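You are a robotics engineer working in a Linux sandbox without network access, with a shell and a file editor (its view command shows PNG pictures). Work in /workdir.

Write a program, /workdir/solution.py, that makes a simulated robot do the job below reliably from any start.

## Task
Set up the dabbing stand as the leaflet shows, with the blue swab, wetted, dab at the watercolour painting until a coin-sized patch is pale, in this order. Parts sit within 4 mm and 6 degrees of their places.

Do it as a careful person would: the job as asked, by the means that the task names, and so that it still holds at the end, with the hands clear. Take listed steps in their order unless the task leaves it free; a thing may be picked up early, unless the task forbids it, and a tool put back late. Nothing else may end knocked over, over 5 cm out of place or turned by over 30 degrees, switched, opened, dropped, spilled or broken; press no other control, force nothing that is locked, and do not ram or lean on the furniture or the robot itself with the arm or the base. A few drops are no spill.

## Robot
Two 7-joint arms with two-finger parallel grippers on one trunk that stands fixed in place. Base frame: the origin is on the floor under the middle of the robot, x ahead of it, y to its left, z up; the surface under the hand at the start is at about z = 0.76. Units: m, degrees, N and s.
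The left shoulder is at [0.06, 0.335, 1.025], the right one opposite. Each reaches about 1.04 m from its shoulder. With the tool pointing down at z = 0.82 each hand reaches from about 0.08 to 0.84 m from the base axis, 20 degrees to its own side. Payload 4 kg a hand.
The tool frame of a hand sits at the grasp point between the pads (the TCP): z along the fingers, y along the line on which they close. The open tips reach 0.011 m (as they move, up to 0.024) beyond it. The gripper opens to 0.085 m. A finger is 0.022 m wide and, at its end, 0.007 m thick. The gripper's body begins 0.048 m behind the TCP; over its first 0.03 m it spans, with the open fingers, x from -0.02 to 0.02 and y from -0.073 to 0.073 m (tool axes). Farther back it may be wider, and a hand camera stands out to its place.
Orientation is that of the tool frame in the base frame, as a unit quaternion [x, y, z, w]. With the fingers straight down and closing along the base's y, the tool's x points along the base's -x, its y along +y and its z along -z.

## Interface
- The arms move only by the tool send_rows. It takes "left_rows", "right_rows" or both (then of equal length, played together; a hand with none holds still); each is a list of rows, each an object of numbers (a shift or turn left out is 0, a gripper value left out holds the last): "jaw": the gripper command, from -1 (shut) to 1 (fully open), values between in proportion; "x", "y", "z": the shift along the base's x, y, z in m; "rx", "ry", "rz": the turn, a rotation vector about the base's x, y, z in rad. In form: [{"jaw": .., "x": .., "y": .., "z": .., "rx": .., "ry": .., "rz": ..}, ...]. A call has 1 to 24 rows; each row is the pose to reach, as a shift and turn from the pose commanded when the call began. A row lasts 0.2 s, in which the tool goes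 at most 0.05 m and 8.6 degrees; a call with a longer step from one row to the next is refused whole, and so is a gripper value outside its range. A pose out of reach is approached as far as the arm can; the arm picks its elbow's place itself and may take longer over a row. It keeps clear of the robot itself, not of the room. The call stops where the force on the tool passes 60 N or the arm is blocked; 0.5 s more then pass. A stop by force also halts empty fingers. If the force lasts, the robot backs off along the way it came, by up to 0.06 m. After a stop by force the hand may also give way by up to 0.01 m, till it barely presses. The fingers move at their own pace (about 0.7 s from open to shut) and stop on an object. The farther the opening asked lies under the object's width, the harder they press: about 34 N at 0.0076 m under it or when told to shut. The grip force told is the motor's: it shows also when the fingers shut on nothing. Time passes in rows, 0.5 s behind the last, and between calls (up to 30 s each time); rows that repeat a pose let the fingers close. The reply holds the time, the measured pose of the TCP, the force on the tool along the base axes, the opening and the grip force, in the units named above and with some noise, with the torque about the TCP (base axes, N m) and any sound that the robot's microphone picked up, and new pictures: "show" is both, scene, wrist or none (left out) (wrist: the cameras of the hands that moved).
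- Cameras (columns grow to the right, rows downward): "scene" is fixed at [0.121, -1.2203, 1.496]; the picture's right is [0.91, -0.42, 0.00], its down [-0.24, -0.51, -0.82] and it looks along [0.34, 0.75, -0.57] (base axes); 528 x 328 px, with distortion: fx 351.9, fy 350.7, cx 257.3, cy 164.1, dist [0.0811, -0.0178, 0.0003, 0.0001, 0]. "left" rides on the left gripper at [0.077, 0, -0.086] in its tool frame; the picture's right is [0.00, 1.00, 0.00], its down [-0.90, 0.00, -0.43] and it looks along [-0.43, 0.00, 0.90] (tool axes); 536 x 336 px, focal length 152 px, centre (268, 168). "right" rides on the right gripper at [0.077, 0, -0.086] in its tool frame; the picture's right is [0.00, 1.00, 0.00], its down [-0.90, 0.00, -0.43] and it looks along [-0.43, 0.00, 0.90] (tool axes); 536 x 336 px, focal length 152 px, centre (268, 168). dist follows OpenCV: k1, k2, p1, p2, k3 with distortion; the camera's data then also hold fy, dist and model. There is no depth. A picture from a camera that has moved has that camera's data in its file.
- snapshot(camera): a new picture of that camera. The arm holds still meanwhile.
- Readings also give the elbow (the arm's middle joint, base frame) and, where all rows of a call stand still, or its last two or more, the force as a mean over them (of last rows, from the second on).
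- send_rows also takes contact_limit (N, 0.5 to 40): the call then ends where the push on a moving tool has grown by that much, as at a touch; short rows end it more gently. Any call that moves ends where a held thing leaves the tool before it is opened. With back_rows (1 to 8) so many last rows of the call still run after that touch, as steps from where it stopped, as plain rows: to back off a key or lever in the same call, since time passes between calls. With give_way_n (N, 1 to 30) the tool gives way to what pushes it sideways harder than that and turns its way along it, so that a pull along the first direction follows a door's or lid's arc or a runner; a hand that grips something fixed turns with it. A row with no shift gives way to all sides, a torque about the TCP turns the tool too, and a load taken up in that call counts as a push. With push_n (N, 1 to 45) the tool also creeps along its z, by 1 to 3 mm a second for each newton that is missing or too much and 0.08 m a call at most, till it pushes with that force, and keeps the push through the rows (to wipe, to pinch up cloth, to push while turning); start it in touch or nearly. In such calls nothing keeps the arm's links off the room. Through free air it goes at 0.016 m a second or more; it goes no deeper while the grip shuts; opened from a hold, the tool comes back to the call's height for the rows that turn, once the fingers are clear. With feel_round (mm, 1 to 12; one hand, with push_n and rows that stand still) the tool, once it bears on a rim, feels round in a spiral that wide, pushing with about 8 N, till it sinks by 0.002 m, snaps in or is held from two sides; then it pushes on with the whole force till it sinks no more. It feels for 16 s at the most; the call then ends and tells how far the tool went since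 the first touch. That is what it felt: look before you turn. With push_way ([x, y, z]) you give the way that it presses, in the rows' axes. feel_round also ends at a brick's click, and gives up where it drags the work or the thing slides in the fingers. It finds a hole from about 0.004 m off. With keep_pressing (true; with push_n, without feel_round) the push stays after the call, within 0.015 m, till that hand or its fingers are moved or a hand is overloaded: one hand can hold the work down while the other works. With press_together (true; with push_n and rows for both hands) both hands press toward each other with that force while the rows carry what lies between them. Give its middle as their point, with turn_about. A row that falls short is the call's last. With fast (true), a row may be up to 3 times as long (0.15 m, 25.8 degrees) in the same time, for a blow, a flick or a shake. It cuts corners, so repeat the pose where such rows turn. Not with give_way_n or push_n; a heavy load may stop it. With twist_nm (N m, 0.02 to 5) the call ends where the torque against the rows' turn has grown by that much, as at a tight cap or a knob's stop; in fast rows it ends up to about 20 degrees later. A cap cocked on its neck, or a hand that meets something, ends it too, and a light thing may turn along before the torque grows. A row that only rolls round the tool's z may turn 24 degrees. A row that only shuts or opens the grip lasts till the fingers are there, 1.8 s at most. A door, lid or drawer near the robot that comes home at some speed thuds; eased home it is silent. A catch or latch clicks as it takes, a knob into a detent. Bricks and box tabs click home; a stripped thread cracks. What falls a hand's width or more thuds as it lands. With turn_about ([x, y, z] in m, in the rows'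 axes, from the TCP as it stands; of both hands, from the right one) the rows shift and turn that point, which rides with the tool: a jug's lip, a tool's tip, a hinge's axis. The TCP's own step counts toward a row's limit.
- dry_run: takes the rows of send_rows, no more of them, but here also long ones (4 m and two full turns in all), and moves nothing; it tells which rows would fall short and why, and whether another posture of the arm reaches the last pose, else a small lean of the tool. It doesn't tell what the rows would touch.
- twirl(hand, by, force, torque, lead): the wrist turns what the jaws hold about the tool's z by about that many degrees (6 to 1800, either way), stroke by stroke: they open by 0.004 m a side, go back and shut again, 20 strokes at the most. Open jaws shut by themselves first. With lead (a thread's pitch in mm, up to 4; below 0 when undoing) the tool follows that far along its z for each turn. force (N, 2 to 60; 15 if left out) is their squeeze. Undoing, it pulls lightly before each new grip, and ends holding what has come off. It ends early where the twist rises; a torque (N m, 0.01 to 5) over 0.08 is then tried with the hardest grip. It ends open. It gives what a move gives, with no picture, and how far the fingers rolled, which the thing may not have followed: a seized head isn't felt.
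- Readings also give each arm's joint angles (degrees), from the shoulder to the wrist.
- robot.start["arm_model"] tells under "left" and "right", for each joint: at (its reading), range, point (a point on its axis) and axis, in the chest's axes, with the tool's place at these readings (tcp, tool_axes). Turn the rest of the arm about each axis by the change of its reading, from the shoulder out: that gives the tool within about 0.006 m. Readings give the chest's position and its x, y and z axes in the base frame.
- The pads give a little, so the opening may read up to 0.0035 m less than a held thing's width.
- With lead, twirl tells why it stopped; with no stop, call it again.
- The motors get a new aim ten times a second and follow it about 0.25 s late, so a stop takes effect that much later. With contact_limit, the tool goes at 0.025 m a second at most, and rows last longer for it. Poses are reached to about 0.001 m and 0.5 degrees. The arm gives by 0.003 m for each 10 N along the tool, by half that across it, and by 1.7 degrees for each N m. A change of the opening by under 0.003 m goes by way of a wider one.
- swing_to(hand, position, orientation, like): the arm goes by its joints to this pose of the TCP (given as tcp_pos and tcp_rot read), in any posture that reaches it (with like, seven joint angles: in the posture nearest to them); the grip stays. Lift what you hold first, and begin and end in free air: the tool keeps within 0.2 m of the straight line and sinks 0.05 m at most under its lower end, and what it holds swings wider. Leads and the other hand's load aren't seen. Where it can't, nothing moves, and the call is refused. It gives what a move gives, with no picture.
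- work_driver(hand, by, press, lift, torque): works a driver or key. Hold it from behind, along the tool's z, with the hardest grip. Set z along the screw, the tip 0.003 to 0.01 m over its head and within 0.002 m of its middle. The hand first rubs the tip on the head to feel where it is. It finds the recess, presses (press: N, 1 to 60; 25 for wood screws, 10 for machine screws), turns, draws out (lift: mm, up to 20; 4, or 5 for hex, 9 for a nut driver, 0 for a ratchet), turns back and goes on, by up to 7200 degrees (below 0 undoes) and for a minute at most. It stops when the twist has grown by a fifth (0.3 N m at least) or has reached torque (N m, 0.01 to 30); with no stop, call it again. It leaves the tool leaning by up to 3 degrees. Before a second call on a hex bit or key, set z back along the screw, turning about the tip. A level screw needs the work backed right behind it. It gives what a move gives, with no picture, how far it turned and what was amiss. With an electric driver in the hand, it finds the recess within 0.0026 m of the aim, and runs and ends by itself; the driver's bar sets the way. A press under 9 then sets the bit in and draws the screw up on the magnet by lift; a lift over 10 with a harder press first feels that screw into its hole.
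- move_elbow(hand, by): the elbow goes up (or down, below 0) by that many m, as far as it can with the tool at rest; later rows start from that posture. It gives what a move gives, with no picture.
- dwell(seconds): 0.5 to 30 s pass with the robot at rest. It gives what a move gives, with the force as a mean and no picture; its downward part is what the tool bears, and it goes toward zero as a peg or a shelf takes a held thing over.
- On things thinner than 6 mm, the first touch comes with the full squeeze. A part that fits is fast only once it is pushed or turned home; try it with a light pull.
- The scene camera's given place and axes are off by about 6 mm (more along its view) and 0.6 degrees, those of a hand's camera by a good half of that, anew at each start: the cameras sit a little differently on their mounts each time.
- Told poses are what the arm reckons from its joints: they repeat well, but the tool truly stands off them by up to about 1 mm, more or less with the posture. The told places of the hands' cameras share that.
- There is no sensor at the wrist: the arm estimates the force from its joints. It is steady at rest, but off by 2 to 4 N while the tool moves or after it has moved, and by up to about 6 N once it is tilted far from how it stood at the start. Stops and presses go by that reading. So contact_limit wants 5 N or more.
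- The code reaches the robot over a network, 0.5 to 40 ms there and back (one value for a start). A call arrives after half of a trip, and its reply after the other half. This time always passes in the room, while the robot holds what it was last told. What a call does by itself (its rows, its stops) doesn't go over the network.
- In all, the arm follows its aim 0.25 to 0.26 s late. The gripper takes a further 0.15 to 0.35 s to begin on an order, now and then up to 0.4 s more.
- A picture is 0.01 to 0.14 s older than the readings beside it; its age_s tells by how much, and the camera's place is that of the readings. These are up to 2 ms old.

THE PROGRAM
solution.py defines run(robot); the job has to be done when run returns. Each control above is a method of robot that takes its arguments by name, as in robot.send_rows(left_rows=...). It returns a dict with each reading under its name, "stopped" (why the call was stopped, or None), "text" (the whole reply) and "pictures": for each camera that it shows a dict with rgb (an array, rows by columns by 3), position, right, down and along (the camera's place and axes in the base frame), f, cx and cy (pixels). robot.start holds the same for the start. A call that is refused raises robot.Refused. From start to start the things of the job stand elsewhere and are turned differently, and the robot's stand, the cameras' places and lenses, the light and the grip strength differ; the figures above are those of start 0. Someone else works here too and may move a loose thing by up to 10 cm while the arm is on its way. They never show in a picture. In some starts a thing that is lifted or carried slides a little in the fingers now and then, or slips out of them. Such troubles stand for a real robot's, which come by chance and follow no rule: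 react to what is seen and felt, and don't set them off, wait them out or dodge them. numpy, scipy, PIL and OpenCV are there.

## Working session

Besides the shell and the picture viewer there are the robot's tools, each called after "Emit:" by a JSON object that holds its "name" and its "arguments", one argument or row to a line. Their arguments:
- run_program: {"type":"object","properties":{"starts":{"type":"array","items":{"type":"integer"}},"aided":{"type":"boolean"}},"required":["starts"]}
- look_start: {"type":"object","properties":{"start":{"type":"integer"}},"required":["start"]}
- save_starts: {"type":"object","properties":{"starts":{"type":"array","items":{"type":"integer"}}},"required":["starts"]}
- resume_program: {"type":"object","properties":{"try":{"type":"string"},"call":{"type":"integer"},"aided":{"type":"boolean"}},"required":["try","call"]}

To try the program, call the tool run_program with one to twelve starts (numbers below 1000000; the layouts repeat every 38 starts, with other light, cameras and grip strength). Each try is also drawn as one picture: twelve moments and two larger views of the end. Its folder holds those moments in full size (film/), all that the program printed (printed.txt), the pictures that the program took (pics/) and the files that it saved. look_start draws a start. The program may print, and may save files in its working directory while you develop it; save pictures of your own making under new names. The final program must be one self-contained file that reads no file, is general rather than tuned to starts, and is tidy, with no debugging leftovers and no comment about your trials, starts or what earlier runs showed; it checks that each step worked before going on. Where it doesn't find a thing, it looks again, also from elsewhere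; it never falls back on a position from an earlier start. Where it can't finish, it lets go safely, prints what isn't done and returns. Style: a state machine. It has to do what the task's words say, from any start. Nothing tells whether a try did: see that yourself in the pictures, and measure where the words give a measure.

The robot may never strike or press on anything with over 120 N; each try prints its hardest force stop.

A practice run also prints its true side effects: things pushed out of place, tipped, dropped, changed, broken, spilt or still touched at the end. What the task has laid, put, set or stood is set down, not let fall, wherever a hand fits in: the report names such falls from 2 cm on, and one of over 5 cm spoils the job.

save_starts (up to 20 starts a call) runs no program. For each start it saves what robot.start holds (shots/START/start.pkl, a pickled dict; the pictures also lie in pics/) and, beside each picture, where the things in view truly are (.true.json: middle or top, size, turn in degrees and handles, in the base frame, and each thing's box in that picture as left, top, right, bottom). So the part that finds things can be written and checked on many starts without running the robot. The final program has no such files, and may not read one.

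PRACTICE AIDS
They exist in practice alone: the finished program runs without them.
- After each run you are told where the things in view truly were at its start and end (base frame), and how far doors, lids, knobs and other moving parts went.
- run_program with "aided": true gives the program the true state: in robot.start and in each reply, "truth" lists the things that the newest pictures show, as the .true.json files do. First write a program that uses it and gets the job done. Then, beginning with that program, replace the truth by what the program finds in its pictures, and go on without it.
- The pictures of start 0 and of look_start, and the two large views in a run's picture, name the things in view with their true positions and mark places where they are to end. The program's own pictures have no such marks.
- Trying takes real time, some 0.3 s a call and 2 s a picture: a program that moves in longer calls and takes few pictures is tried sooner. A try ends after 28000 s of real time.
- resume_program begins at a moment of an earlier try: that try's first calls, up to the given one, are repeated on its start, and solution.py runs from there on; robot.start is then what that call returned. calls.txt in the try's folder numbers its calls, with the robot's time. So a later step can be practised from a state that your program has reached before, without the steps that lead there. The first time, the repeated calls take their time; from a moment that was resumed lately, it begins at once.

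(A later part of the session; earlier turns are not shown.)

```bash
cd /workdir; diff dev/final_029.py solution.py; ls; cat dev/ds.py; cat dev/r.py
```

```text
494,496c494,497
<     """The foot and axis of the swab that stands or leans in the hole with this floor; None if none shows."""
<     axes = unit(UP + square(0.26, 0.0125))
<     score, middle, axis = likeliest_swab(views, floor + SWAB_PIVOT * UP + (SWAB.height / 2 - SWAB_PIVOT) * axes, axes)
---
>     """The foot and axis of the swab that stands, leans or is wedged in the hole with this floor; else None."""
>     axes = unit(UP + square(0.35, 0.0125))
>     pivots = floor + (SWAB_PIVOT + np.arange(0, 0.015, 0.002))[:, None, None, None] * UP
>     score, middle, axis = likeliest_swab(views, pivots + (SWAB.height / 2 - SWAB_PIVOT) * axes, axes)
735a737
> CROSSWISE = 90.0        # their slant to a swab that can't be reached in that way
737c739,740
< SWAB_HOLD = np.array([-0.0114, 0.0, 0.0527])    # from its foot to the TCP, in the axes of the hand's heading
---
> SWAB_HOLD = 0.0364      # from its foot to where they cross it
> SWAB_BITES = {SWAB_TILT: 0.004, CROSSWISE: 0.008}       # how far their tips reach past it
757c760
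< def swab_grasp(foot, axis, yaw):
---
> def swab_grasp(foot, axis, yaw, slant=SWAB_TILT):
761c764,765
<     return Stance(foot + axes @ SWAB_HOLD, yaw, SWAB_TILT - math.degrees(lean)), axes
---
>     crossing = Stance(foot + SWAB_HOLD * axes[:, 2], yaw, slant - math.degrees(lean))
>     return crossing.backed(tip_reach(0) - SWAB_BITES[slant]), axes
799a804,807
>     def bears_on(self, height):
>         """Learns how far down the swab's foot is, from its touching something of this height."""
>         self.offset[2] += height - self.pose[2]
> 
836d843
<         self.paper = TABLE + PAINTING.height
903a911,913
>         """The stand's best fit. Once parts hide its recesses, it is taken to stand the same way round as before."""
>         if self.seated:
>             flips = (180 * round((self.where[STAND][3] - pose[3]) / 180),)
948c958
<             return self.stand_swab
---
>             return self.set_swab_down
958a969,970
>         if not self.rounds and not self.pale and self.touch_ups <= 3:
>             return self.check_patch
961,963c973
<         if self.rounds:
<             return self.take_swab
<         return self.finish if self.pale or self.touch_ups > 3 else self.check_patch
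---
>         return self.take_swab if self.rounds else self.finish
1215c1225
<         near = Stance(holder[:3] + about_z(yaw) @ SWAB_HOLD + 0.03 * (UP - heading(yaw)), yaw, SWAB_TILT)
---
>         near = swab_grasp(holder[:3] + 0.03 * (UP - heading(yaw)), UP, yaw)[0]
1229c1239
<     def close_on_swab(self, foot, axis, yaw):
---
>     def close_on_swab(self, foot, axis, yaw, slant=SWAB_TILT):
1232c1242
<         take, axes = swab_grasp(foot, axis, yaw)
---
>         take, axes = swab_grasp(foot, axis, yaw, slant)
1237,1238c1247,1248
<         full_grip = offset[0] + SWAB_HOLD[0] < 0.003
<         load = Load(arm, SWAB, STICK, arm.aim, offset, SWAB_TILT, fit_for_dabbing=full_grip and arm is self.left)
---
>         full_grip = slant == SWAB_TILT and (take.place - arm.tcp) @ axes[:, 0] < 0.003
>         load = Load(arm, SWAB, STICK, arm.aim, offset, slant, fit_for_dabbing=full_grip and arm is self.left)
1272c1282
<         """Brings out an arm that can take the swab; returns its way there and the swab's axis as it will hold it."""
---
>         """Brings out an arm that can take the swab; returns its way there, the held swab's axis, and the slant."""
1274c1284,1285
<         for arm in (self.right, self.left) if change_hands else (self.left, self.right):
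---
>         arms = (self.right, self.left) if change_hands else (self.left, self.right)
>         for slant, arm in itertools.product((SWAB_TILT, CROSSWISE), arms):
1280c1291
<                 take, _ = swab_grasp(middle - SWAB.height / 2 * upper, upper, yaw)
---
>                 take, _ = swab_grasp(middle - SWAB.height / 2 * upper, upper, yaw, slant)
1291c1302
<                     return path, upper
---
>                     return path, upper, slant
1295c1306
<         """Picks up a swab that has fallen, with the fingers at the same slant to it as ever."""
---
>         """Picks up a swab that has fallen, if it can with the fingers at the same slant to it as ever."""
1300c1311
<         path, upper = self.plan_swab_grasp(middle, axis)
---
>         path, upper, slant = self.plan_swab_grasp(middle, axis)
1303c1314
<         self.close_on_swab(middle - SWAB.height / 2 * upper, upper, arm.aim.yaw)
---
>         self.close_on_swab(middle - SWAB.height / 2 * upper, upper, arm.aim.yaw, slant)
1311,1312c1322,1323
<     def stand_swab(self):
<         """Stands the swab on bare table, for the left hand to take it with a full grip."""
---
>     def set_swab_down(self):
>         """Stands the swab on bare table for the left hand to take it with a full grip, or lays it there."""
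1313a1325
>         reach = 0.64 if load.tilt == CROSSWISE else 0.8
1318c1330
<         cost = clutter(self.overview, places, 18) + ramp(own, 0.8, 0.88) + ramp(abs(left - 0.52), 0.08, 0.3)
---
>         cost = clutter(self.overview, places, 18) + ramp(own - reach, 0, 0.08) + ramp(abs(left - 0.52), 0.08, 0.3)
1320,1321c1332,1337
<         self.carry_swab(spot, TABLE)
<         down = load.stance_for(spot + 0.002 * UP, arm.aim.yaw)
---
>         if load.tilt == CROSSWISE:
>             down = Stance(spot, arm.yaw_at(spot, 20)).backed(tip_reach(0))
>             arm.go(arm.risen(), down.at(FREE_HEIGHT))
>         else:
>             self.carry_swab(spot, TABLE)
>             down = load.stance_for(spot + 0.002 * UP, arm.aim.yaw)
1368c1384
<         start = load.stance_for(at_height(spot, self.paper + 0.002), arm.aim.yaw)
---
>         start = load.stance_for(spot + 0.002 * UP, arm.aim.yaw)
1371c1387
<             self.paper = load.pose[2]
---
>             load.bears_on(spot[2])
1380c1396
<         self.paper = load.pose[2]
---
>         load.bears_on(spot[2])
1386c1402
<         self.carry_swab(self.patch + offsets[0], self.paper - 0.004)
---
>         self.carry_swab(self.patch + offsets[0], self.patch[2] - 0.004)
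dev
pics
runs
shots
solution.py
start0
v
import sys; sys.path.insert(0,'/workdir/dev')
from r import *
import importlib.util
def mod(files=('vis.py','motion.py','job.py')):
    import types
    m=types.ModuleType('sol'); sys.modules['sol']=m
    exec(compile(''.join(open('/workdir/dev/'+f).read() for f in files),'sol','exec'),m.__dict__); return m
def runs(pat='01[6-9]'): return sorted(p.split('/')[-2] for p in glob.glob(f'/workdir/runs/{pat}*/rec.pkl'))
def tpose(t): return np.r_[t['centre'][:2],t['foot_top_z'][1],t.get('yaw',0)]
def crop(V,P,half=40,s=4):
    u,v=V.project(np.array([P[:3]]))[0]; im=V.rgb*255
    M=np.float32([[s,0,-s*(u-half)],[0,s,-s*(v-half)]])
    return cv2.warpAffine(im,M,(2*half*s,2*half*s),flags=cv2.INTER_CUBIC)
def view(S,R,o,h=None,bal=True):
    h=h or list(o['pictures'])[-1]
    return S.View(o,h,R['mount'][h],S.white_balance(R['log'][0][1]['pictures'][h]) if bal else np.float32([1,1,1]))
import sys, pickle, glob, numpy as np
from u import *
from scipy.spatial.transform import Rotation
np.set_printoptions(precision=4,suppress=True,linewidth=200)
def rec(run): return pickle.load(open(glob.glob(f'/workdir/runs/{run}/rec.pkl')[0],'rb'))
SH={'block':'pink blotting block','pot':'black swab pot','yellow':'yellow rinse cup','blue':'blue water cup','stand':'stone dabbing stand','swab':'blue swab','holder':'stone swab holder'}
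NM={'pink block':'block','black pot':'pot','yellow cup':'yellow','blue cup':'blue','stand':'stand','swab holder':'holder'}
def tr(o,n):
    for t in o.get('truth') or []:
        if t['name']==SH.get(n,n): return t
def dump(run,a=0,b=10**9,hand=None):
    R=rec(run); pics={c:o for t,o,c in R['log']}; prev=None
    for i,(n,tag,k,o,txt) in enumerate(R['calls']):
        h=hand
        if h is None:
            h='right'
            if prev is not None and 'left_tcp_pos' in o:
                dl=np.linalg.norm(np.subtract(o['left_tcp_pos'],prev['left_tcp_pos']))+abs(o['left_grip_width']-prev['left_grip_width']); dr=np.linalg.norm(np.subtract(o['right_tcp_pos'],prev['right_tcp_pos']))+abs(o['right_grip_width']-prev['right_grip_width'])
                h=('left' if dl>dr else 'right') if max(dl,dr)>0.0004 else last
            last=h
        if 'left_tcp_pos' in o: prev=o
        if not a<=i<=b: continue
        if n=='dry_run': print(i,'dry',tag,txt[:110].replace('\n',' ')); continue
        if h+'_tcp_rot' not in o: print(i,n); continue
        M=Rotation.from_quat(o[h+'_tcp_rot']).as_matrix()
        print(i,f"{o['clock']:.0f}s",'/'.join(x for x in tag.split('/') if x[0]!='_')[-36:],h[0],np.array(o[h+'_tcp_pos']),f"y{np.degrees(np.arctan2(-M[0,1],M[1,1])):.0f} t{np.degrees(np.arccos(min(1,-M[2,2]))):.1f} w{o[h+'_grip_width']:.4f}",'F',np.array(o[h+'_contact_force']).round(0),{a:b for a,b in k.items() if a not in('show','position','orientation','like','hand')} or '',(o['stopped'] or '')[15:150],'')
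        for c,fn,name,nv,pose,m,v in R['fits']:
            if c==i:
                t=tr(pics[c],NM[name]) if c in pics else None
                e=''
                if t and 'foot_top_z' in t: e=f"err {(pose[:3]-np.r_[t['centre'][:2],t['foot_top_z'][1]])*1000} {(pose[3]-t.get('yaw',0)+90)%180-90:.1f}"
                print('      fit',fn,name,nv,pose[:3],f'{pose[3]:.1f} m{m:.2f} v{v:.2f}',e)
def find(run,word):
    return [i for i,c in enumerate(rec(run)['calls']) if word in c[1] or word in (c[3].get('stopped') or '')]
def track(run,n,a=0,b=10**9):
    for t,o,c in rec(run)['log']:
        T=tr(o,n)
        if a<=c<=b and T and 'left_tcp_pos' in o:
            h=list(o['pictures'])[-1]; print(c,t[-30:],n,T['centre'],'tilt',T.get('tilt'),'yaw',T.get('yaw'),T.get('foot_top_z'),'rel',(np.array(T['centre'])-o[h+'_tcp_pos']).round(4),f"w{o[h+'_grip_width']:.4f}")
def show(run,cs,box=(0,336,0,536),s=1,n=3,name='a'):
    ims=[]
    for t,o,c in rec(run)['log']:
        if c in cs:
            h=list(o['pictures'])[-1]; ims.append(lab(cv2.resize(np.asarray(o['pictures'][h]['rgb'])[box[0]:box[1],box[2]:box[3]],None,fx=s,fy=s,interpolation=cv2.INTER_CUBIC),c))
    save(name,grid(ims,n))
def _main():
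    with np.printoptions(precision=4): dump(sys.argv[1],*map(int,sys.argv[2:4]))
def states(run):
    prev=None
    for i,c in enumerate(rec(run)['calls']):
        t=[x for x in c[1].split('/') if x[0]!='_']; s=t[0] if t else ''
        if s!=prev and s not in('use','decide'): print(i,s,end=' | '); prev=s
    print()
if __name__=='__main__': _main()
```

Emit:
{"name": "run_program", "arguments": {
  "starts": [7600,7603,7606,7609,7612,7615,7618,7621,7624,7627,7630,7635],
  "aided": false
}}

```text
start 7600: the program ran to its end; ended at 593 s after 298 calls; force stops 0; side effects: none; picture: runs/032_start7600/film.png
truly, at the start (base frame, m): stone dabbing stand middle [0.473, -0.099, 0.772], turned 4.0 degrees; pink blotting block middle [0.309, -0.175, 0.774], turned 93.0 degrees; yellow rinse cup middle [0.322, -0.268, 0.782], turned 142.0 degrees; blue water cup middle [0.464, 0.027, 0.788], turned 136.0 degrees; black swab pot middle [0.491, -0.27, 0.78], turned -53.0 degrees; watercolour painting middle [0.729, -0.222, 0.761], its own corners [[0.627, -0.073, 0.76], [0.627, -0.37, 0.76], [0.83, -0.37, 0.76], [0.83, -0.073, 0.76]], 100% lying open; blue cup board middle [0.439, 0.041, 0.765], turned -87.0 degrees; yellow cup board middle [0.439, -0.378, 0.765], turned -94.0 degrees; folded paper towel middle [0.643, -0.338, 0.763], its own corners [[0.567, -0.391, 0.761], [0.638, -0.433, 0.761], [0.636, -0.432, 0.761], [0.566, -0.39, 0.761]], 35% lying open
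truly, at the end (base frame, m): stone dabbing stand middle [0.473, -0.099, 0.772], turned 4.0 degrees; pink blotting block middle [0.472, -0.073, 0.786], turned -176.0 degrees; yellow rinse cup middle [0.388, -0.105, 0.794], turned 160.0 degrees; blue water cup middle [0.558, -0.094, 0.794], turned 124.0 degrees; black swab pot middle [0.476, -0.127, 0.792], turned -79.0 degrees; watercolour painting middle [0.729, -0.222, 0.761], its own corners [[0.627, -0.073, 0.76], [0.627, -0.37, 0.76], [0.83, -0.37, 0.76], [0.83, -0.073, 0.76]], 100% lying open; yellow cup board middle [0.439, -0.378, 0.765], turned -94.0 degrees; dabbing stand leaflet middle [0.628, -0.703, 0.893], turned -86.0 degrees; painting rag middle [0.647, 0.458, 0.761], its own corners [[0.528, 0.577, 0.761], [0.536, 0.339, 0.761], [0.757, 0.344, 0.761], [0.75, 0.581, 0.761]], 100% lying open
truly, parts that move: paint box lid turns from 0 (shut) to 180 (open) degrees: 180 at the start, 180 to 180 on the way, 180 at the end
The pink block sits in its recess.
The black pot sits in its recess.
The yellow cup sits in its recess.
The blue cup sits in its recess.
The pale patch is 26 mm wide; 63% of its colour is gone.
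The job is done.

start 7603: the program ran to its end; ended at 1063 s after 552 calls; force stops 0; side effects: none; picture: runs/032_start7603/film.png
truly, at the start (base frame, m): stone dabbing stand middle [0.38, -0.044, 0.772], turned -178.0 degrees; pink blotting block middle [0.425, -0.161, 0.774], turned 99.0 degrees; yellow rinse cup middle [0.381, -0.333, 0.788], turned -33.0 degrees; blue water cup middle [0.381, 0.141, 0.788], turned -131.0 degrees; black swab pot middle [0.268, -0.188, 0.78], turned 44.0 degrees; blue swab middle [0.711, 0.333, 0.803], turned -104.0 degrees; watercolour painting middle [0.679, -0.172, 0.761], its own corners [[0.577, -0.024, 0.76], [0.577, -0.32, 0.76], [0.78, -0.32, 0.76], [0.78, -0.024, 0.76]], 100% lying open; blue cup board middle [0.433, 0.15, 0.765], turned -103.0 degrees; folded paper towel middle [0.593, -0.288, 0.763], its own corners [[0.517, -0.341, 0.761], [0.588, -0.383, 0.761], [0.586, -0.382, 0.761], [0.516, -0.34, 0.761]], 35% lying open; bottom strip of masking tape middle [0.577, -0.106, 0.76], its own corners [[0.565, -0.016, 0.76], [0.565, -0.196, 0.76], [0.589, -0.195, 0.761], [0.588, -0.016, 0.76]], 100% lying open; yellow cup board middle [0.347, -0.311, 0.765], turned -94.0 degrees; right strip of masking tape middle [0.678, -0.176, 0.761], its own corners [[0.578, -0.166, 0.76], [0.578, -0.189, 0.761], [0.778, -0.187, 0.761], [0.779, -0.164, 0.76]], 100% lying open; pencil sketch of a flower middle [0.655, -0.316, 0.76], its own corners [[0.528, -0.186, 0.76], [0.495, -0.398, 0.76], [0.78, -0.447, 0.76], [0.819, -0.229, 0.76]], 100% lying open; used cotton swab middle [0.649, -0.061, 0.765], turned -62.0 degrees; left strip of masking tape middle [0.694, -0.026, 0.761], its own corners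 [[0.566, -0.014, 0.76], [0.566, -0.039, 0.76], [0.817, -0.036, 0.76], [0.826, -0.013, 0.76]], 100% lying open; mister's pump head middle [0.846, -0.304, 0.872], slid to -0.0 (shut 0.0, open 0.005)
truly, at the end (base frame, m): stone dabbing stand middle [0.38, -0.044, 0.772], turned -178.0 degrees; pink blotting block middle [0.381, -0.071, 0.786], turned -178.0 degrees; yellow rinse cup middle [0.464, -0.041, 0.794], turned -9.0 degrees; blue water cup middle [0.295, -0.048, 0.794], turned -129.0 degrees; black swab pot middle [0.378, -0.016, 0.792], turned 31.0 degrees; watercolour painting middle [0.679, -0.172, 0.761], its own corners [[0.577, -0.024, 0.76], [0.577, -0.32, 0.76], [0.78, -0.32, 0.76], [0.78, -0.024, 0.76]], 100% lying open; dabbing stand leaflet middle [0.533, -0.652, 0.893], turned -87.0 degrees; yellow cup board middle [0.347, -0.311, 0.765], turned -94.0 degrees; painting rag middle [0.597, 0.508, 0.761], its own corners [[0.479, 0.627, 0.761], [0.486, 0.389, 0.761], [0.707, 0.394, 0.761], [0.7, 0.631, 0.761]], 100% lying open
truly, parts that move: mister's pump head slides from 0 (shut) to 5 (open) mm: -0 at the start, -0 to -0 on the way, -0 at the end; paint box lid turns from 0 (shut) to 180 (open) degrees: 180 at the start, 180 to 180 on the way, 180 at the end; desk lamp switch slides from 0 (shut) to 2 (open) mm: -0 at the start, -0 to -0 on the way, -0 at the end
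The pink block sits in its recess.
The black pot sits in its recess.
seat_part: stopped in row 6 (right hand): the held thing left the tool; the commanded pose is now the measured one
The yellow cup has left the fingers.
seat_part: stopped in row 4 (right hand): the held thing left the tool; the commanded pose is now the measured one
The yellow cup has left the fingers.
seat_part: stopped in row 6 (right hand): the held thing left the tool; the commanded pose is now the measured one
The yellow cup has left the fingers.
The yellow cup sits in its recess.
The blue cup sits in its recess.
The swab has left the fingers.
recover_swab: the swab lies where no hand can take it
set_swab_down: the swab can't be brought there
recover_swab: stopped in row 8 (left hand): the held thing left the tool; the commanded pose is now the measured one
The swab has left the fingers.
set_swab_down: the swab can't be brought there
The pale patch is 26 mm wide; 61% of its colour is gone.
The job is done.

start 7606: the program ran to its end; ended at 600 s after 304 calls; force stops 0; side effects: none; picture: runs/032_start7606/film.png
truly, at the start (base frame, m): stone dabbing stand middle [0.43, -0.21, 0.772], turned -86.0 degrees; pink blotting block middle [0.289, -0.239, 0.774], turned 7.0 degrees; yellow rinse cup middle [0.357, -0.436, 0.788], turned -61.0 degrees; blue water cup middle [0.489, 0.034, 0.788], turned 129.0 degrees; black swab pot middle [0.387, 0.104, 0.786], turned 159.0 degrees; blue swab middle [0.715, 0.24, 0.803], turned -95.0 degrees; watercolour painting middle [0.679, -0.272, 0.761], its own corners [[0.577, -0.124, 0.76], [0.577, -0.42, 0.76], [0.78, -0.42, 0.76], [0.78, -0.124, 0.76]], 100% lying open; blue cup board middle [0.442, 0.064, 0.765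], turned -96.0 degrees; bottom strip of masking tape middle [0.577, -0.206, 0.76], its own corners [[0.565, -0.116, 0.76], [0.565, -0.296, 0.76], [0.589, -0.295, 0.761], [0.588, -0.116, 0.76]], 100% lying open; folded paper towel middle [0.593, -0.388, 0.763], its own corners [[0.517, -0.441, 0.761], [0.588, -0.483, 0.761], [0.586, -0.482, 0.761], [0.516, -0.44, 0.761]], 35% lying open; yellow cup board middle [0.384, -0.432, 0.765], turned -80.0 degrees; used cotton swab middle [0.649, -0.161, 0.765], turned -62.0 degrees; right strip of masking tape middle [0.678, -0.276, 0.761], its own corners [[0.578, -0.266, 0.76], [0.578, -0.289, 0.761], [0.778, -0.287, 0.761], [0.779, -0.264, 0.76]], 100% lying open; pencil sketch of a flower middle [0.655, -0.416, 0.76], its own corners [[0.528, -0.286, 0.76], [0.495, -0.498, 0.76], [0.78, -0.547, 0.76], [0.819, -0.329, 0.76]], 100% lying open; left strip of masking tape middle [0.694, -0.126, 0.761], its own corners [[0.566, -0.114, 0.76], [0.566, -0.139, 0.76], [0.817, -0.136, 0.76], [0.826, -0.113, 0.76]], 100% lying open; paint box lid middle [0.7, 0.111, 0.763], turned to 180.0 degrees (shut 0.0, open 180.0)
truly, at the end (base frame, m): stone dabbing stand middle [0.43, -0.21, 0.772], turned -86.0 degrees; pink blotting block middle [0.457, -0.208, 0.786], turned 94.0 degrees; yellow rinse cup middle [0.422, -0.125, 0.794], turned -26.0 degrees; blue water cup middle [0.437, -0.295, 0.794], turned 103.0 degrees; black swab pot middle [0.403, -0.212, 0.792], turned 148.0 degrees; watercolour painting middle [0.679, -0.272, 0.761], its own corners [[0.577, -0.124, 0.76], [0.577, -0.42, 0.76], [0.78, -0.42, 0.76], [0.78, -0.124, 0.76]], 100% lying open; yellow cup board middle [0.384, -0.432, 0.765], turned -80.0 degrees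; dabbing stand leaflet middle [0.568, -0.749, 0.893], turned -89.0 degrees; painting rag middle [0.597, 0.408, 0.761], its own corners [[0.478, 0.527, 0.761], [0.486, 0.289, 0.761], [0.707, 0.294, 0.761], [0.7, 0.531, 0.761]], 100% lying open; folded paper towel middle [0.593, -0.388, 0.763], its own corners [[0.517, -0.441, 0.761], [0.588, -0.483, 0.761], [0.586, -0.482, 0.761], [0.516, -0.44, 0.761]], 35% lying open; pencil sketch of a flower middle [0.655, -0.416, 0.76], its own corners [[0.528, -0.286, 0.76], [0.495, -0.498, 0.76], [0.78, -0.547, 0.76], [0.819, -0.329, 0.76]], 100% lying open
truly, parts that move: paint box lid turns from 0 (shut) to 180 (open) degrees: 180 at the start, 180 to 180 on the way, 180 at the end
The pink block sits in its recess.
The black pot sits in its recess.
The yellow cup sits in its recess.
The blue cup sits in its recess.
The pale patch is 27 mm wide; 60% of its colour is gone.
The job is done.

start 7609: the program ran to its end; ended at 613 s after 304 calls; force stops 0; side effects: none; picture: runs/032_start7609/film.png
truly, at the start (base frame, m): stone dabbing stand middle [0.431, -0.099, 0.772], turned -23.0 degrees; pink blotting block middle [0.416, -0.468, 0.774], turned -9.0 degrees; yellow rinse cup middle [0.387, -0.334, 0.788], turned 41.0 degrees; blue water cup middle [0.508, 0.083, 0.788], turned -95.0 degrees; black swab pot middle [0.448, 0.181, 0.78], turned 151.0 degrees; blue swab middle [0.776, 0.283, 0.803], turned -82.0 degrees; watercolour painting middle [0.729, -0.222, 0.761], its own corners [[0.627, -0.074, 0.76], [0.627, -0.37, 0.76], [0.83, -0.37, 0.76], [0.83, -0.074, 0.76]], 100% lying open; yellow cup board middle [0.413, -0.345, 0.765], turned -89.0 degrees; blue cup board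 middle [0.48, 0.07, 0.765], turned -90.0 degrees; folded paper towel middle [0.643, -0.338, 0.763], its own corners [[0.567, -0.391, 0.761], [0.638, -0.434, 0.761], [0.636, -0.432, 0.761], [0.566, -0.39, 0.761]], 35% lying open; bottom strip of masking tape middle [0.627, -0.156, 0.76], its own corners [[0.615, -0.066, 0.76], [0.615, -0.246, 0.76], [0.639, -0.245, 0.761], [0.638, -0.066, 0.76]], 100% lying open; paint box lid middle [0.75, 0.161, 0.763], turned to 180.0 degrees (shut 0.0, open 180.0); painting rag middle [0.647, 0.458, 0.761], its own corners [[0.528, 0.576, 0.761], [0.536, 0.339, 0.761], [0.757, 0.344, 0.761], [0.75, 0.581, 0.761]], 100% lying open; stone swab holder middle [0.776, 0.283, 0.772], turned -82.0 degrees; pencil sketch of a flower middle [0.705, -0.366, 0.76], its own corners [[0.578, -0.236, 0.76], [0.545, -0.448, 0.76], [0.83, -0.497, 0.76], [0.869, -0.279, 0.76]], 100% lying open; right strip of masking tape middle [0.728, -0.226, 0.761], its own corners [[0.628, -0.216, 0.76], [0.628, -0.239, 0.761], [0.828, -0.237, 0.761], [0.829, -0.214, 0.76]], 100% lying open
truly, at the end (base frame, m): stone dabbing stand middle [0.431, -0.099, 0.772], turned -23.0 degrees; pink blotting block middle [0.441, -0.074, 0.786], turned -23.0 degrees; yellow rinse cup middle [0.353, -0.064, 0.794], turned 78.0 degrees; blue water cup middle [0.508, -0.132, 0.794], turned -103.0 degrees; black swab pot middle [0.42, -0.124, 0.792], turned 173.0 degrees; watercolour painting middle [0.729, -0.222, 0.761], its own corners [[0.627, -0.074, 0.76], [0.627, -0.37, 0.76], [0.83, -0.37, 0.76], [0.83, -0.074, 0.76]], 100% lying open; yellow cup board middle [0.413, -0.345, 0.765], turned -89.0 degrees; dabbing stand leaflet middle [0.626, -0.707, 0.893], turned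 -92.0 degrees; painting rag middle [0.647, 0.458, 0.761], its own corners [[0.528, 0.576, 0.761], [0.536, 0.339, 0.761], [0.757, 0.344, 0.761], [0.75, 0.581, 0.761]], 100% lying open
truly, parts that move: paint box lid turns from 0 (shut) to 180 (open) degrees: 180 at the start, 180 to 180 on the way, 180 at the end
The pink block sits in its recess.
The black pot sits in its recess.
The yellow cup sits in its recess.
The blue cup sits in its recess.
The pale patch is 27 mm wide; 62% of its colour is gone.
The job is done.

start 7612: the program ran to its end; ended at 626 s after 307 calls; force stops 0; side effects: none; picture: runs/032_start7612/film.png
truly, at the start (base frame, m): stone dabbing stand middle [0.431, -0.047, 0.772], turned -16.0 degrees; pink blotting block middle [0.309, -0.23, 0.774], turned 153.0 degrees; yellow rinse cup middle [0.42, -0.427, 0.782], turned 141.0 degrees; blue water cup middle [0.483, 0.16, 0.788], turned -18.0 degrees; black swab pot middle [0.455, -0.206, 0.78], turned 84.0 degrees; blue swab middle [0.754, 0.356, 0.803], turned -81.0 degrees; watercolour painting middle [0.729, -0.172, 0.761], its own corners [[0.627, -0.024, 0.76], [0.627, -0.32, 0.76], [0.83, -0.32, 0.76], [0.83, -0.024, 0.76]], 100% lying open; yellow cup board middle [0.427, -0.311, 0.765], turned -90.0 degrees; blue cup board middle [0.469, 0.165, 0.765], turned -70.0 degrees; folded paper towel middle [0.643, -0.288, 0.763], its own corners [[0.567, -0.341, 0.761], [0.638, -0.384, 0.761], [0.636, -0.382, 0.761], [0.566, -0.34, 0.761]], 35% lying open; bottom strip of masking tape middle [0.627, -0.106, 0.76], its own corners [[0.615, -0.016, 0.76], [0.615, -0.196, 0.76], [0.639, -0.195, 0.761], [0.638, -0.016, 0.76]], 100% lying open; pencil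 sketch of a flower middle [0.705, -0.316, 0.76], its own corners [[0.578, -0.186, 0.76], [0.545, -0.398, 0.76], [0.83, -0.447, 0.76], [0.869, -0.229, 0.76]], 100% lying open
truly, at the end (base frame, m): stone dabbing stand middle [0.431, -0.047, 0.772], turned -16.0 degrees; pink blotting block middle [0.439, -0.021, 0.786], turned 164.0 degrees; yellow rinse cup middle [0.349, -0.024, 0.794], turned -159.0 degrees; blue water cup middle [0.513, -0.07, 0.794], turned -34.0 degrees; black swab pot middle [0.423, -0.074, 0.792], turned 24.0 degrees; watercolour painting middle [0.729, -0.172, 0.761], its own corners [[0.627, -0.024, 0.76], [0.627, -0.32, 0.76], [0.83, -0.32, 0.76], [0.83, -0.024, 0.76]], 100% lying open; dabbing stand leaflet middle [0.61, -0.654, 0.893], turned -90.0 degrees; yellow cup board middle [0.427, -0.311, 0.765], turned -90.0 degrees; painting rag middle [0.647, 0.508, 0.761], its own corners [[0.529, 0.626, 0.761], [0.536, 0.389, 0.761], [0.757, 0.394, 0.761], [0.75, 0.631, 0.761]], 100% lying open
truly, parts that move: paint box lid turns from 0 (shut) to 180 (open) degrees: 180 at the start, 180 to 180 on the way, 180 at the end
The pink block sits in its recess.
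The black pot sits in its recess.
The yellow cup sits in its recess.
The blue cup sits in its recess.
The pale patch is 26 mm wide; 60% of its colour is gone.
The job is done.

start 7615: the program ran to its end; ended at 1393 s after 652 calls; force stops 0; side effects: none; picture: runs/032_start7615/film.png
truly, at the start (base frame, m): stone dabbing stand middle [0.471, -0.054, 0.772], turned -87.0 degrees; pink blotting block middle [0.333, -0.063, 0.774], turned -40.0 degrees; yellow rinse cup middle [0.311, -0.189, 0.782], turned -112.0 degrees; blue water cup middle [0.525, 0.167, 0.788], turned -171.0 degrees; black swab pot middle [0.342, 0.123, 0.78], turned 49.0 degrees; blue swab middle [0.752, 0.411, 0.803], turned -78.0 degrees; watercolour painting middle [0.729, -0.122, 0.761], its own corners [[0.627, 0.026, 0.76], [0.627, -0.27, 0.76], [0.83, -0.27, 0.76], [0.83, 0.026, 0.76]], 100% lying open; bottom strip of masking tape middle [0.627, -0.056, 0.76], its own corners [[0.615, 0.034, 0.76], [0.615, -0.146, 0.76], [0.639, -0.145, 0.761], [0.638, 0.034, 0.76]], 100% lying open; blue cup board middle [0.491, 0.195, 0.765], turned -95.0 degrees; yellow cup board middle [0.435, -0.257, 0.765], turned -86.0 degrees; folded paper towel middle [0.643, -0.238, 0.763], its own corners [[0.567, -0.291, 0.761], [0.638, -0.334, 0.761], [0.636, -0.332, 0.761], [0.566, -0.29, 0.761]], 35% lying open; used cotton swab middle [0.699, -0.011, 0.765], turned -62.0 degrees; pencil sketch of a flower middle [0.705, -0.266, 0.76], its own corners [[0.578, -0.136, 0.76], [0.545, -0.348, 0.76], [0.83, -0.397, 0.76], [0.869, -0.179, 0.76]], 100% lying open; left strip of masking tape middle [0.744, 0.024, 0.761], its own corners [[0.616, 0.036, 0.76], [0.616,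 0.011, 0.76], [0.867, 0.014, 0.76], [0.876, 0.037, 0.76]], 100% lying open; paint box lid middle [0.75, 0.261, 0.763], turned to 180.0 degrees (shut 0.0, open 180.0); watercolour paint box middle [0.753, 0.109, 0.767], turned -89.0 degrees
truly, at the end (base frame, m): stone dabbing stand middle [0.471, -0.054, 0.772], turned -87.0 degrees; pink blotting block middle [0.498, -0.052, 0.786], turned -87.0 degrees; yellow rinse cup middle [0.466, 0.031, 0.794], turned -130.0 degrees; blue water cup middle [0.474, -0.139, 0.794], turned -168.0 degrees; black swab pot middle [0.443, -0.055, 0.792], turned 37.0 degrees; watercolour painting middle [0.729, -0.122, 0.761], its own corners [[0.627, 0.026, 0.76], [0.627, -0.27, 0.76], [0.83, -0.27, 0.76], [0.83, 0.026, 0.76]], 100% lying open; dabbing stand leaflet middle [0.636, -0.612, 0.893], turned -89.0 degrees; painting rag middle [0.647, 0.558, 0.761], its own corners [[0.529, 0.677, 0.761], [0.536, 0.439, 0.761], [0.757, 0.444, 0.761], [0.75, 0.681, 0.761]], 100% lying open; yellow cup board middle [0.435, -0.257, 0.765], turned -86.0 degrees
truly, parts that move: paint box lid turns from 0 (shut) to 180 (open) degrees: 180 at the start, 180 to 180 on the way, 180 at the end; mister's pump head slides from 0 (shut) to 5 (open) mm: -0 at the start, -0 to -0 on the way, -0 at the end
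The pink block sits in its recess.
The black pot sits in its recess.
The yellow cup sits in its recess.
The blue cup sits in its recess.
dab: stopped in row 12 (left hand): the held thing left the tool; the commanded pose is now the measured one
The swab has left the fingers.
return_swab: the swab is no longer held
The swab has left the fingers.
The pale patch is 24 mm wide; 59% of its colour is gone.
recover_swab: the fingers didn't close on the swab's stick
recover_swab: the fingers didn't close on the swab's stick
recover_swab: the fingers didn't close on the swab's stick
recover_swab: the fingers didn't close on the swab's stick
recover_swab: the fingers didn't close on the swab's stick
recover_swab: the fingers didn't close on the swab's stick
recover_swab: the fingers didn't close on the swab's stick
The job is done.

start 7618: the program ran to its end; ended at 633 s after 306 calls; force stops 0; side effects: none; picture: runs/032_start7618/film.png
truly, at the start (base frame, m): stone dabbing stand middle [0.388, -0.085, 0.772], turned -14.0 degrees; pink blotting block middle [0.281, -0.224, 0.774], turned -173.0 degrees; yellow rinse cup middle [0.387, -0.321, 0.788], turned -28.0 degrees; blue water cup middle [0.423, 0.15, 0.788], turned -87.0 degrees; black swab pot middle [0.267, 0.032, 0.78], turned 3.0 degrees; blue swab middle [0.681, 0.331, 0.803], turned -73.0 degrees; watercolour painting middle [0.679, -0.172, 0.761], its own corners [[0.577, -0.024, 0.76], [0.577, -0.32, 0.76], [0.78, -0.32, 0.76], [0.78, -0.024, 0.76]], 100% lying open; stone swab holder middle [0.681, 0.331, 0.772], turned -73.0 degrees; blue cup board middle [0.438, 0.127, 0.765], turned -84.0 degrees; paint box lid middle [0.7, 0.211, 0.763], turned to 180.0 degrees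 (shut 0.0, open 180.0); yellow cup board middle [0.386, -0.314, 0.765], turned -100.0 degrees; bottom strip of masking tape middle [0.577, -0.106, 0.76], its own corners [[0.565, -0.016, 0.76], [0.565, -0.196, 0.76], [0.589, -0.195, 0.761], [0.588, -0.016, 0.76]], 100% lying open; painting rag middle [0.597, 0.508, 0.761], its own corners [[0.479, 0.627, 0.761], [0.486, 0.389, 0.761], [0.707, 0.394, 0.761], [0.7, 0.631, 0.761]], 100% lying open; round brush no. 6 middle [0.711, 0.12, 0.77], turned -1.0 degrees; folded paper towel middle [0.593, -0.288, 0.763], its own corners [[0.517, -0.341, 0.761], [0.588, -0.383, 0.761], [0.586, -0.382, 0.761], [0.516, -0.34, 0.761]], 35% lying open; watercolour paint box middle [0.703, 0.059, 0.767], turned -89.0 degrees
truly, at the end (base frame, m): stone dabbing stand middle [0.388, -0.085, 0.772], turned -14.0 degrees; pink blotting block middle [0.395, -0.059, 0.786], turned 166.0 degrees; yellow rinse cup middle [0.306, -0.065, 0.794], turned 3.0 degrees; blue water cup middle [0.47, -0.106, 0.794], turned -101.0 degrees; black swab pot middle [0.381, -0.113, 0.792], turned -26.0 degrees; watercolour painting middle [0.679, -0.172, 0.761], its own corners [[0.577, -0.024, 0.76], [0.577, -0.32, 0.76], [0.78, -0.32, 0.76], [0.78, -0.024, 0.76]], 100% lying open; dabbing stand leaflet middle [0.561, -0.66, 0.893], turned -90.0 degrees; yellow cup board middle [0.386, -0.314, 0.765], turned -100.0 degrees; painting rag middle [0.597, 0.508, 0.761], its own corners [[0.479, 0.627, 0.761], [0.486, 0.389, 0.761], [0.707, 0.394, 0.761], [0.7, 0.631, 0.761]], 100% lying open
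truly, parts that move: paint box lid turns from 0 (shut) to 180 (open) degrees: 180 at the start, 180 to 180 on the way, 180 at the end; mister's pump head slides from 0 (shut) to 5 (open) mm: -0 at the start, -0 to -0 on the way, -0 at the end
The pink block sits in its recess.
The black pot sits in its recess.
The yellow cup sits in its recess.
The blue cup sits in its recess.
The pale patch is 26 mm wide; 61% of its colour is gone.
The job is done.

start 7621: the program ran to its end; ended at 748 s after 363 calls; force stops 0; side effects: none; picture: runs/032_start7621/film.png
truly, at the start (base frame, m): stone dabbing stand middle [0.462, -0.186, 0.772], turned 101.0 degrees; pink blotting block middle [0.293, -0.371, 0.774], turned 5.0 degrees; yellow rinse cup middle [0.503, -0.403, 0.788], turned -111.0 degrees; blue water cup middle [0.515, 0.054, 0.788], turned -133.0 degrees; black swab pot middle [0.323, -0.296, 0.78], turned -81.0 degrees; watercolour painting middle [0.729, -0.272, 0.761], its own corners [[0.627, -0.124, 0.76], [0.627, -0.42, 0.76], [0.83, -0.42, 0.76], [0.83, -0.124, 0.76]], 100% lying open; blue cup board middle [0.464, 0.054, 0.765], turned -75.0 degrees; yellow cup board middle [0.439, -0.405, 0.765], turned -88.0 degrees; paint box lid middle [0.75, 0.111, 0.763], turned to 180.0 degrees (shut 0.0, open 180.0); round brush no. 6 middle [0.761, 0.02, 0.77], turned -1.0 degrees; watercolour paint box middle [0.753, -0.041, 0.767], turned -89.0 degrees; stone swab holder middle [0.748, 0.256, 0.772], turned -102.0 degrees
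truly, at the end (base frame, m): stone dabbing stand middle [0.462, -0.186, 0.772], turned 101.0 degrees; pink blotting block middle [0.436, -0.191, 0.786], turned 101.0 degrees; yellow rinse cup middle [0.479, -0.27, 0.794], turned -101.0 degrees; blue water cup middle [0.446, -0.103, 0.794], turned -137.0 degrees; black swab pot middle [0.49, -0.181, 0.792], turned -40.0 degrees; watercolour painting middle [0.729, -0.272, 0.761], its own corners [[0.627, -0.124, 0.76], [0.627, -0.42, 0.76], [0.83, -0.42, 0.76], [0.83, -0.124, 0.76]], 100% lying open; yellow cup board middle [0.439, -0.405, 0.765], turned -88.0 degrees; dabbing stand leaflet middle [0.593, -0.771, 0.893], turned -90.0 degrees; painting rag middle [0.647, 0.408, 0.761], its own corners [[0.528, 0.527, 0.761], [0.536, 0.289, 0.761], [0.757, 0.294, 0.761], [0.75, 0.531, 0.761]], 100% lying open; folded paper towel middle [0.643, -0.388, 0.763], its own corners [[0.567, -0.441, 0.761], [0.638, -0.484, 0.761], [0.636, -0.482, 0.761], [0.566, -0.44, 0.761]], 35% lying open
truly, parts that move: paint box lid turns from 0 (shut) to 180 (open) degrees: 180 at the start, 180 to 180 on the way, 180 at the end
The pink block sits in its recess.
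The black pot sits in its recess.
The yellow cup sits in its recess.
The blue cup sits in its recess.
wet_swab: stopped in row 13 (left hand): the held thing left the tool; the commanded pose is now the measured one
The swab has left the fingers.
The pale patch is 27 mm wide; 63% of its colour is gone.
The job is done.

start 7624: the program ran to its end; ended at 615 s after 306 calls; force stops 0; side effects: none; picture: runs/032_start7624/film.png
truly, at the start (base frame, m): stone dabbing stand middle [0.411, -0.169, 0.772], turned 16.0 degrees; pink blotting block middle [0.317, -0.313, 0.774], turned 155.0 degrees; yellow rinse cup middle [0.333, -0.453, 0.788], turned -30.0 degrees; blue water cup middle [0.397, 0.023, 0.788], turned 150.0 degrees; black swab pot middle [0.33, 0.119, 0.78], turned 37.0 degrees; watercolour painting middle [0.679, -0.272, 0.761], its own corners [[0.577, -0.124, 0.76], [0.577, -0.42, 0.76], [0.78, -0.42, 0.76], [0.78, -0.124, 0.76]], 100% lying open; blue cup board middle [0.437, 0.044, 0.765], turned -95.0 degrees; bottom strip of masking tape middle [0.577, -0.206, 0.76], its own corners [[0.565, -0.116, 0.76], [0.565, -0.296, 0.76], [0.589, -0.295, 0.761], [0.588, -0.116, 0.76]], 100% lying open; folded paper towel middle [0.593, -0.388, 0.763], its own corners [[0.517, -0.441, 0.761], [0.588, -0.483, 0.761], [0.586, -0.482, 0.761], [0.516, -0.44, 0.761]], 35% lying open; used cotton swab middle [0.649, -0.161, 0.765], turned -62.0 degrees; yellow cup board middle [0.369, -0.436, 0.765], turned -79.0 degrees; pencil sketch of a flower middle [0.655, -0.416, 0.76], its own corners [[0.528, -0.286, 0.76], [0.495, -0.498, 0.76], [0.78, -0.547, 0.76], [0.819, -0.329, 0.76]], 100% lying open; paint box lid middle [0.7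, 0.111, 0.763], turned to 180.0 degrees (shut 0.0, open 180.0); round brush no. 6 middle [0.711, 0.02, 0.77], turned -1.0 degrees; watercolour paint box middle [0.703, -0.041, 0.767], turned -89.0 degrees; stone swab holder middle [0.726, 0.246, 0.772], turned -95.0 degrees
truly, at the end (base frame, m): stone dabbing stand middle [0.411, -0.169, 0.772], turned 16.0 degrees; pink blotting block middle [0.403, -0.144, 0.786], turned -164.0 degrees; yellow rinse cup middle [0.328, -0.193, 0.794], turned 16.0 degrees; blue water cup middle [0.493, -0.146, 0.794], turned 121.0 degrees; black swab pot middle [0.419, -0.197, 0.792], turned -22.0 degrees; watercolour painting middle [0.679, -0.272, 0.761], its own corners [[0.577, -0.124, 0.76], [0.577, -0.42, 0.76], [0.78, -0.42, 0.76], [0.78, -0.124, 0.76]], 100% lying open; yellow cup board middle [0.369, -0.436, 0.765], turned -79.0 degrees; dabbing stand leaflet middle [0.602, -0.755, 0.893], turned -89.0 degrees; painting rag middle [0.597, 0.408, 0.761], its own corners [[0.478, 0.527, 0.761], [0.486, 0.289, 0.761], [0.707, 0.294, 0.761], [0.7, 0.531, 0.761]], 100% lying open; folded paper towel middle [0.593, -0.388, 0.763], its own corners [[0.517, -0.441, 0.761], [0.588, -0.483, 0.761], [0.586, -0.482, 0.761], [0.516, -0.44, 0.761]], 35% lying open; pencil sketch of a flower middle [0.655, -0.416, 0.76], its own corners [[0.528, -0.286, 0.76], [0.495, -0.498, 0.76], [0.78, -0.547, 0.76], [0.819, -0.329, 0.76]], 100% lying open
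truly, parts that move: paint box lid turns from 0 (shut) to 180 (open) degrees: 180 at the start, 180 to 180 on the way, 180 at the end; mister's pump head slides from 0 (shut) to 5 (open) mm: -0 at the start, -0 to -0 on the way, -0 at the end
The pink block sits in its recess.
The black pot sits in its recess.
The yellow cup sits in its recess.
The blue cup sits in its recess.
The pale patch is 27 mm wide; 63% of its colour is gone.
The job is done.

start 7627: the program ran to its end; ended at 600 s after 303 calls; force stops 0; side effects: none; picture: runs/032_start7627/film.png
truly, at the start (base frame, m): stone dabbing stand middle [0.476, -0.195, 0.772], turned -80.0 degrees; pink blotting block middle [0.338, -0.3, 0.774], turned 171.0 degrees; yellow rinse cup middle [0.305, -0.052, 0.782], turned 116.0 degrees; blue water cup middle [0.504, 0.034, 0.788], turned 16.0 degrees; black swab pot middle [0.333, 0.113, 0.78], turned -11.0 degrees; blue swab middle [0.78, 0.24, 0.803], turned -90.0 degrees; watercolour painting middle [0.729, -0.272, 0.761], its own corners [[0.627, -0.124, 0.76], [0.627, -0.42, 0.76], [0.83, -0.42, 0.76], [0.83, -0.124, 0.76]], 100% lying open; bottom strip of masking tape middle [0.627, -0.206, 0.76], its own corners [[0.615, -0.116, 0.76], [0.615, -0.296, 0.76], [0.639, -0.295, 0.761], [0.638, -0.116, 0.76]], 100% lying open; yellow cup board middle [0.432, -0.425, 0.765], turned -81.0 degrees; used cotton swab middle [0.699, -0.161, 0.765], turned -62.0 degrees; folded paper towel middle [0.643, -0.388, 0.763], its own corners [[0.567, -0.441, 0.761], [0.638, -0.484, 0.761], [0.636, -0.482, 0.761], [0.566, -0.44, 0.761]], 35% lying open; right strip of masking tape middle [0.728, -0.276, 0.761], its own corners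 [[0.628, -0.266, 0.76], [0.628, -0.289, 0.761], [0.828, -0.287, 0.761], [0.829, -0.264, 0.76]], 100% lying open; blue cup board middle [0.48, 0.02, 0.765], turned -90.0 degrees; left strip of masking tape middle [0.744, -0.126, 0.761], its own corners [[0.616, -0.114, 0.76], [0.616, -0.139, 0.76], [0.867, -0.136, 0.76], [0.876, -0.113, 0.76]], 100% lying open; pencil sketch of a flower middle [0.705, -0.416, 0.76], its own corners [[0.578, -0.286, 0.76], [0.545, -0.498, 0.76], [0.83, -0.547, 0.76], [0.869, -0.329, 0.76]], 100% lying open; painting rag middle [0.647, 0.408, 0.761], its own corners [[0.528, 0.526, 0.761], [0.536, 0.289, 0.761], [0.757, 0.294, 0.761], [0.75, 0.531, 0.761]], 100% lying open
truly, at the end (base frame, m): stone dabbing stand middle [0.476, -0.195, 0.772], turned -80.0 degrees; pink blotting block middle [0.503, -0.19, 0.786], turned 100.0 degrees; yellow rinse cup middle [0.461, -0.111, 0.794], turned 96.0 degrees; blue water cup middle [0.49, -0.279, 0.794], turned -5.0 degrees; black swab pot middle [0.448, -0.2, 0.792], turned -16.0 degrees; watercolour painting middle [0.729, -0.272, 0.761], its own corners [[0.627, -0.124, 0.76], [0.627, -0.42, 0.76], [0.83, -0.42, 0.76], [0.83, -0.124, 0.76]], 100% lying open; yellow cup board middle [0.432, -0.425, 0.765], turned -81.0 degrees; dabbing stand leaflet middle [0.603, -0.762, 0.893], turned -90.0 degrees; painting rag middle [0.647, 0.408, 0.761], its own corners [[0.528, 0.526, 0.761], [0.536, 0.289, 0.761], [0.757, 0.294, 0.761], [0.75, 0.531, 0.761]], 100% lying open; folded paper towel middle [0.643, -0.388, 0.763], its own corners [[0.567, -0.441, 0.761], [0.638, -0.484, 0.761], [0.636, -0.482, 0.761], [0.566, -0.44, 0.761]], 35% lying open
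truly, parts that move: paint box lid turns from 0 (shut) to 180 (open) degrees: 180 at the start, 180 to 180 on the way, 180 at the end
The pink block sits in its recess.
The black pot sits in its recess.
The yellow cup sits in its recess.
The blue cup sits in its recess.
The pale patch is 26 mm wide; 61% of its colour is gone.
The job is done.

start 7630: the program ran to its end; ended at 617 s after 311 calls; force stops 0; side effects: none; picture: runs/032_start7630/film.png
truly, at the start (base frame, m): stone dabbing stand middle [0.44, -0.159, 0.772], turned -105.0 degrees; pink blotting block middle [0.445, -0.397, 0.78], turned 11.0 degrees; yellow rinse cup middle [0.314, -0.387, 0.785], turned 67.0 degrees; blue water cup middle [0.51, 0.073, 0.788], turned -142.0 degrees; black swab pot middle [0.308, -0.206, 0.78], turned -125.0 degrees; blue swab middle [0.754, 0.295, 0.803], turned -116.0 degrees; watercolour painting middle [0.729, -0.222, 0.761], its own corners [[0.627, -0.074, 0.76], [0.627, -0.37, 0.76], [0.83, -0.37, 0.76], [0.83, -0.074, 0.76]], 100% lying open; yellow cup board middle [0.437, -0.398, 0.765], turned -102.0 degrees; blue cup board middle [0.486, 0.059, 0.765], turned -84.0 degrees; folded paper towel middle [0.643, -0.338, 0.763], its own corners [[0.567, -0.391, 0.761], [0.638, -0.434, 0.761], [0.636, -0.432, 0.761], [0.566, -0.39, 0.761]], 35% lying open; bottom strip of masking tape middle [0.627, -0.156, 0.76], its own corners [[0.615, -0.066, 0.76], [0.615, -0.246, 0.76], [0.639, -0.245, 0.761], [0.638, -0.066, 0.76]], 100% lying open; paint box lid middle [0.75, 0.161, 0.763], turned to 180.0 degrees (shut 0.0, open 180.0); pencil sketch of a flower middle [0.705, -0.366, 0.76], its own corners [[0.578, -0.236, 0.76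], [0.545, -0.448, 0.76], [0.83, -0.497, 0.76], [0.869, -0.279, 0.76]], 100% lying open; stone swab holder middle [0.754, 0.295, 0.772], turned -116.0 degrees; round brush no. 6 middle [0.761, 0.07, 0.77], turned -1.0 degrees; watercolour paint box middle [0.753, 0.009, 0.767], turned -89.0 degrees
truly, at the end (base frame, m): stone dabbing stand middle [0.44, -0.159, 0.772], turned -105.0 degrees; pink blotting block middle [0.465, -0.167, 0.786], turned 75.0 degrees; yellow rinse cup middle [0.462, -0.078, 0.794], turned 109.0 degrees; blue water cup middle [0.417, -0.241, 0.794], turned -172.0 degrees; black swab pot middle [0.412, -0.151, 0.792], turned -126.0 degrees; watercolour painting middle [0.729, -0.222, 0.761], its own corners [[0.627, -0.074, 0.76], [0.627, -0.37, 0.76], [0.83, -0.37, 0.76], [0.83, -0.074, 0.76]], 100% lying open; yellow cup board middle [0.437, -0.398, 0.765], turned -102.0 degrees; dabbing stand leaflet middle [0.657, -0.709, 0.893], turned -88.0 degrees; painting rag middle [0.647, 0.458, 0.761], its own corners [[0.528, 0.576, 0.761], [0.536, 0.339, 0.761], [0.757, 0.344, 0.761], [0.75, 0.581, 0.761]], 100% lying open
truly, parts that move: paint box lid turns from 0 (shut) to 180 (open) degrees: 180 at the start, 180 to 180 on the way, 180 at the end
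The pink block sits in its recess.
The black pot sits in its recess.
The yellow cup sits in its recess.
The blue cup sits in its recess.
The pale patch is 26 mm wide; 61% of its colour is gone.
The job is done.

start 7635: the program ran to its end; ended at 601 s after 302 calls; force stops 0; side effects: none; picture: runs/032_start7635/film.png
truly, at the start (base frame, m): stone dabbing stand middle [0.465, -0.04, 0.772], turned 6.0 degrees; pink blotting block middle [0.386, -0.282, 0.78], turned -27.0 degrees; yellow rinse cup middle [0.412, -0.166, 0.782], turned 83.0 degrees; blue water cup middle [0.487, 0.167, 0.788], turned 131.0 degrees; black swab pot middle [0.344, 0.107, 0.78], turned -33.0 degrees; watercolour painting middle [0.729, -0.122, 0.761], its own corners [[0.627, 0.026, 0.76], [0.627, -0.27, 0.76], [0.83, -0.27, 0.76], [0.83, 0.026, 0.76]], 100% lying open; blue cup board middle [0.455, 0.153, 0.765], turned -113.0 degrees; bottom strip of masking tape middle [0.627, -0.056, 0.76], its own corners [[0.615, 0.034, 0.76], [0.615, -0.146, 0.76], [0.639, -0.145, 0.761], [0.638, 0.034, 0.76]], 100% lying open; yellow cup board middle [0.43, -0.27, 0.765], turned -90.0 degrees; folded paper towel middle [0.643, -0.238, 0.763], its own corners [[0.567, -0.291, 0.761], [0.638, -0.334, 0.761], [0.636, -0.332, 0.761], [0.566, -0.29, 0.761]], 35% lying open; paint box lid middle [0.75, 0.261, 0.763], turned to 180.0 degrees (shut 0.0, open 180.0); stone swab holder middle [0.762, 0.404, 0.772], turned -97.0 degrees; round brush no. 6 middle [0.761, 0.17, 0.77], turned -1.0 degrees; painting rag middle [0.647, 0.558, 0.761], its own corners [[0.529, 0.676, 0.761], [0.536, 0.439, 0.761], [0.757, 0.444, 0.761], [0.75, 0.681, 0.761]], 100% lying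 open; watercolour paint box middle [0.753, 0.109, 0.767], turned -89.0 degrees; pencil sketch of a flower middle [0.705, -0.266, 0.76], its own corners [[0.578, -0.136, 0.76], [0.545, -0.348, 0.76], [0.83, -0.397, 0.76], [0.869, -0.179, 0.76]], 100% lying open
truly, at the end (base frame, m): stone dabbing stand middle [0.465, -0.04, 0.772], turned 6.0 degrees; pink blotting block middle [0.462, -0.013, 0.786], turned 6.0 degrees; yellow rinse cup middle [0.381, -0.048, 0.794], turned 93.0 degrees; blue water cup middle [0.549, -0.031, 0.794], turned 122.0 degrees; black swab pot middle [0.468, -0.067, 0.792], turned -102.0 degrees; watercolour painting middle [0.729, -0.122, 0.761], its own corners [[0.627, 0.026, 0.76], [0.627, -0.27, 0.76], [0.83, -0.27, 0.76], [0.83, 0.026, 0.76]], 100% lying open; dabbing stand leaflet middle [0.619, -0.604, 0.893], turned -93.0 degrees; painting rag middle [0.647, 0.558, 0.761], its own corners [[0.529, 0.676, 0.761], [0.536, 0.439, 0.761], [0.757, 0.444, 0.761], [0.75, 0.681, 0.761]], 100% lying open; yellow cup board middle [0.43, -0.27, 0.765], turned -90.0 degrees
truly, parts that move: paint box lid turns from 0 (shut) to 180 (open) degrees: 180 at the start, 180 to 180 on the way, 180 at the end
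The pink block sits in its recess.
The black pot sits in its recess.
The yellow cup sits in its recess.
The blue cup sits in its recess.
The pale patch is 25 mm wide; 62% of its colour is gone.
The job is done.
```

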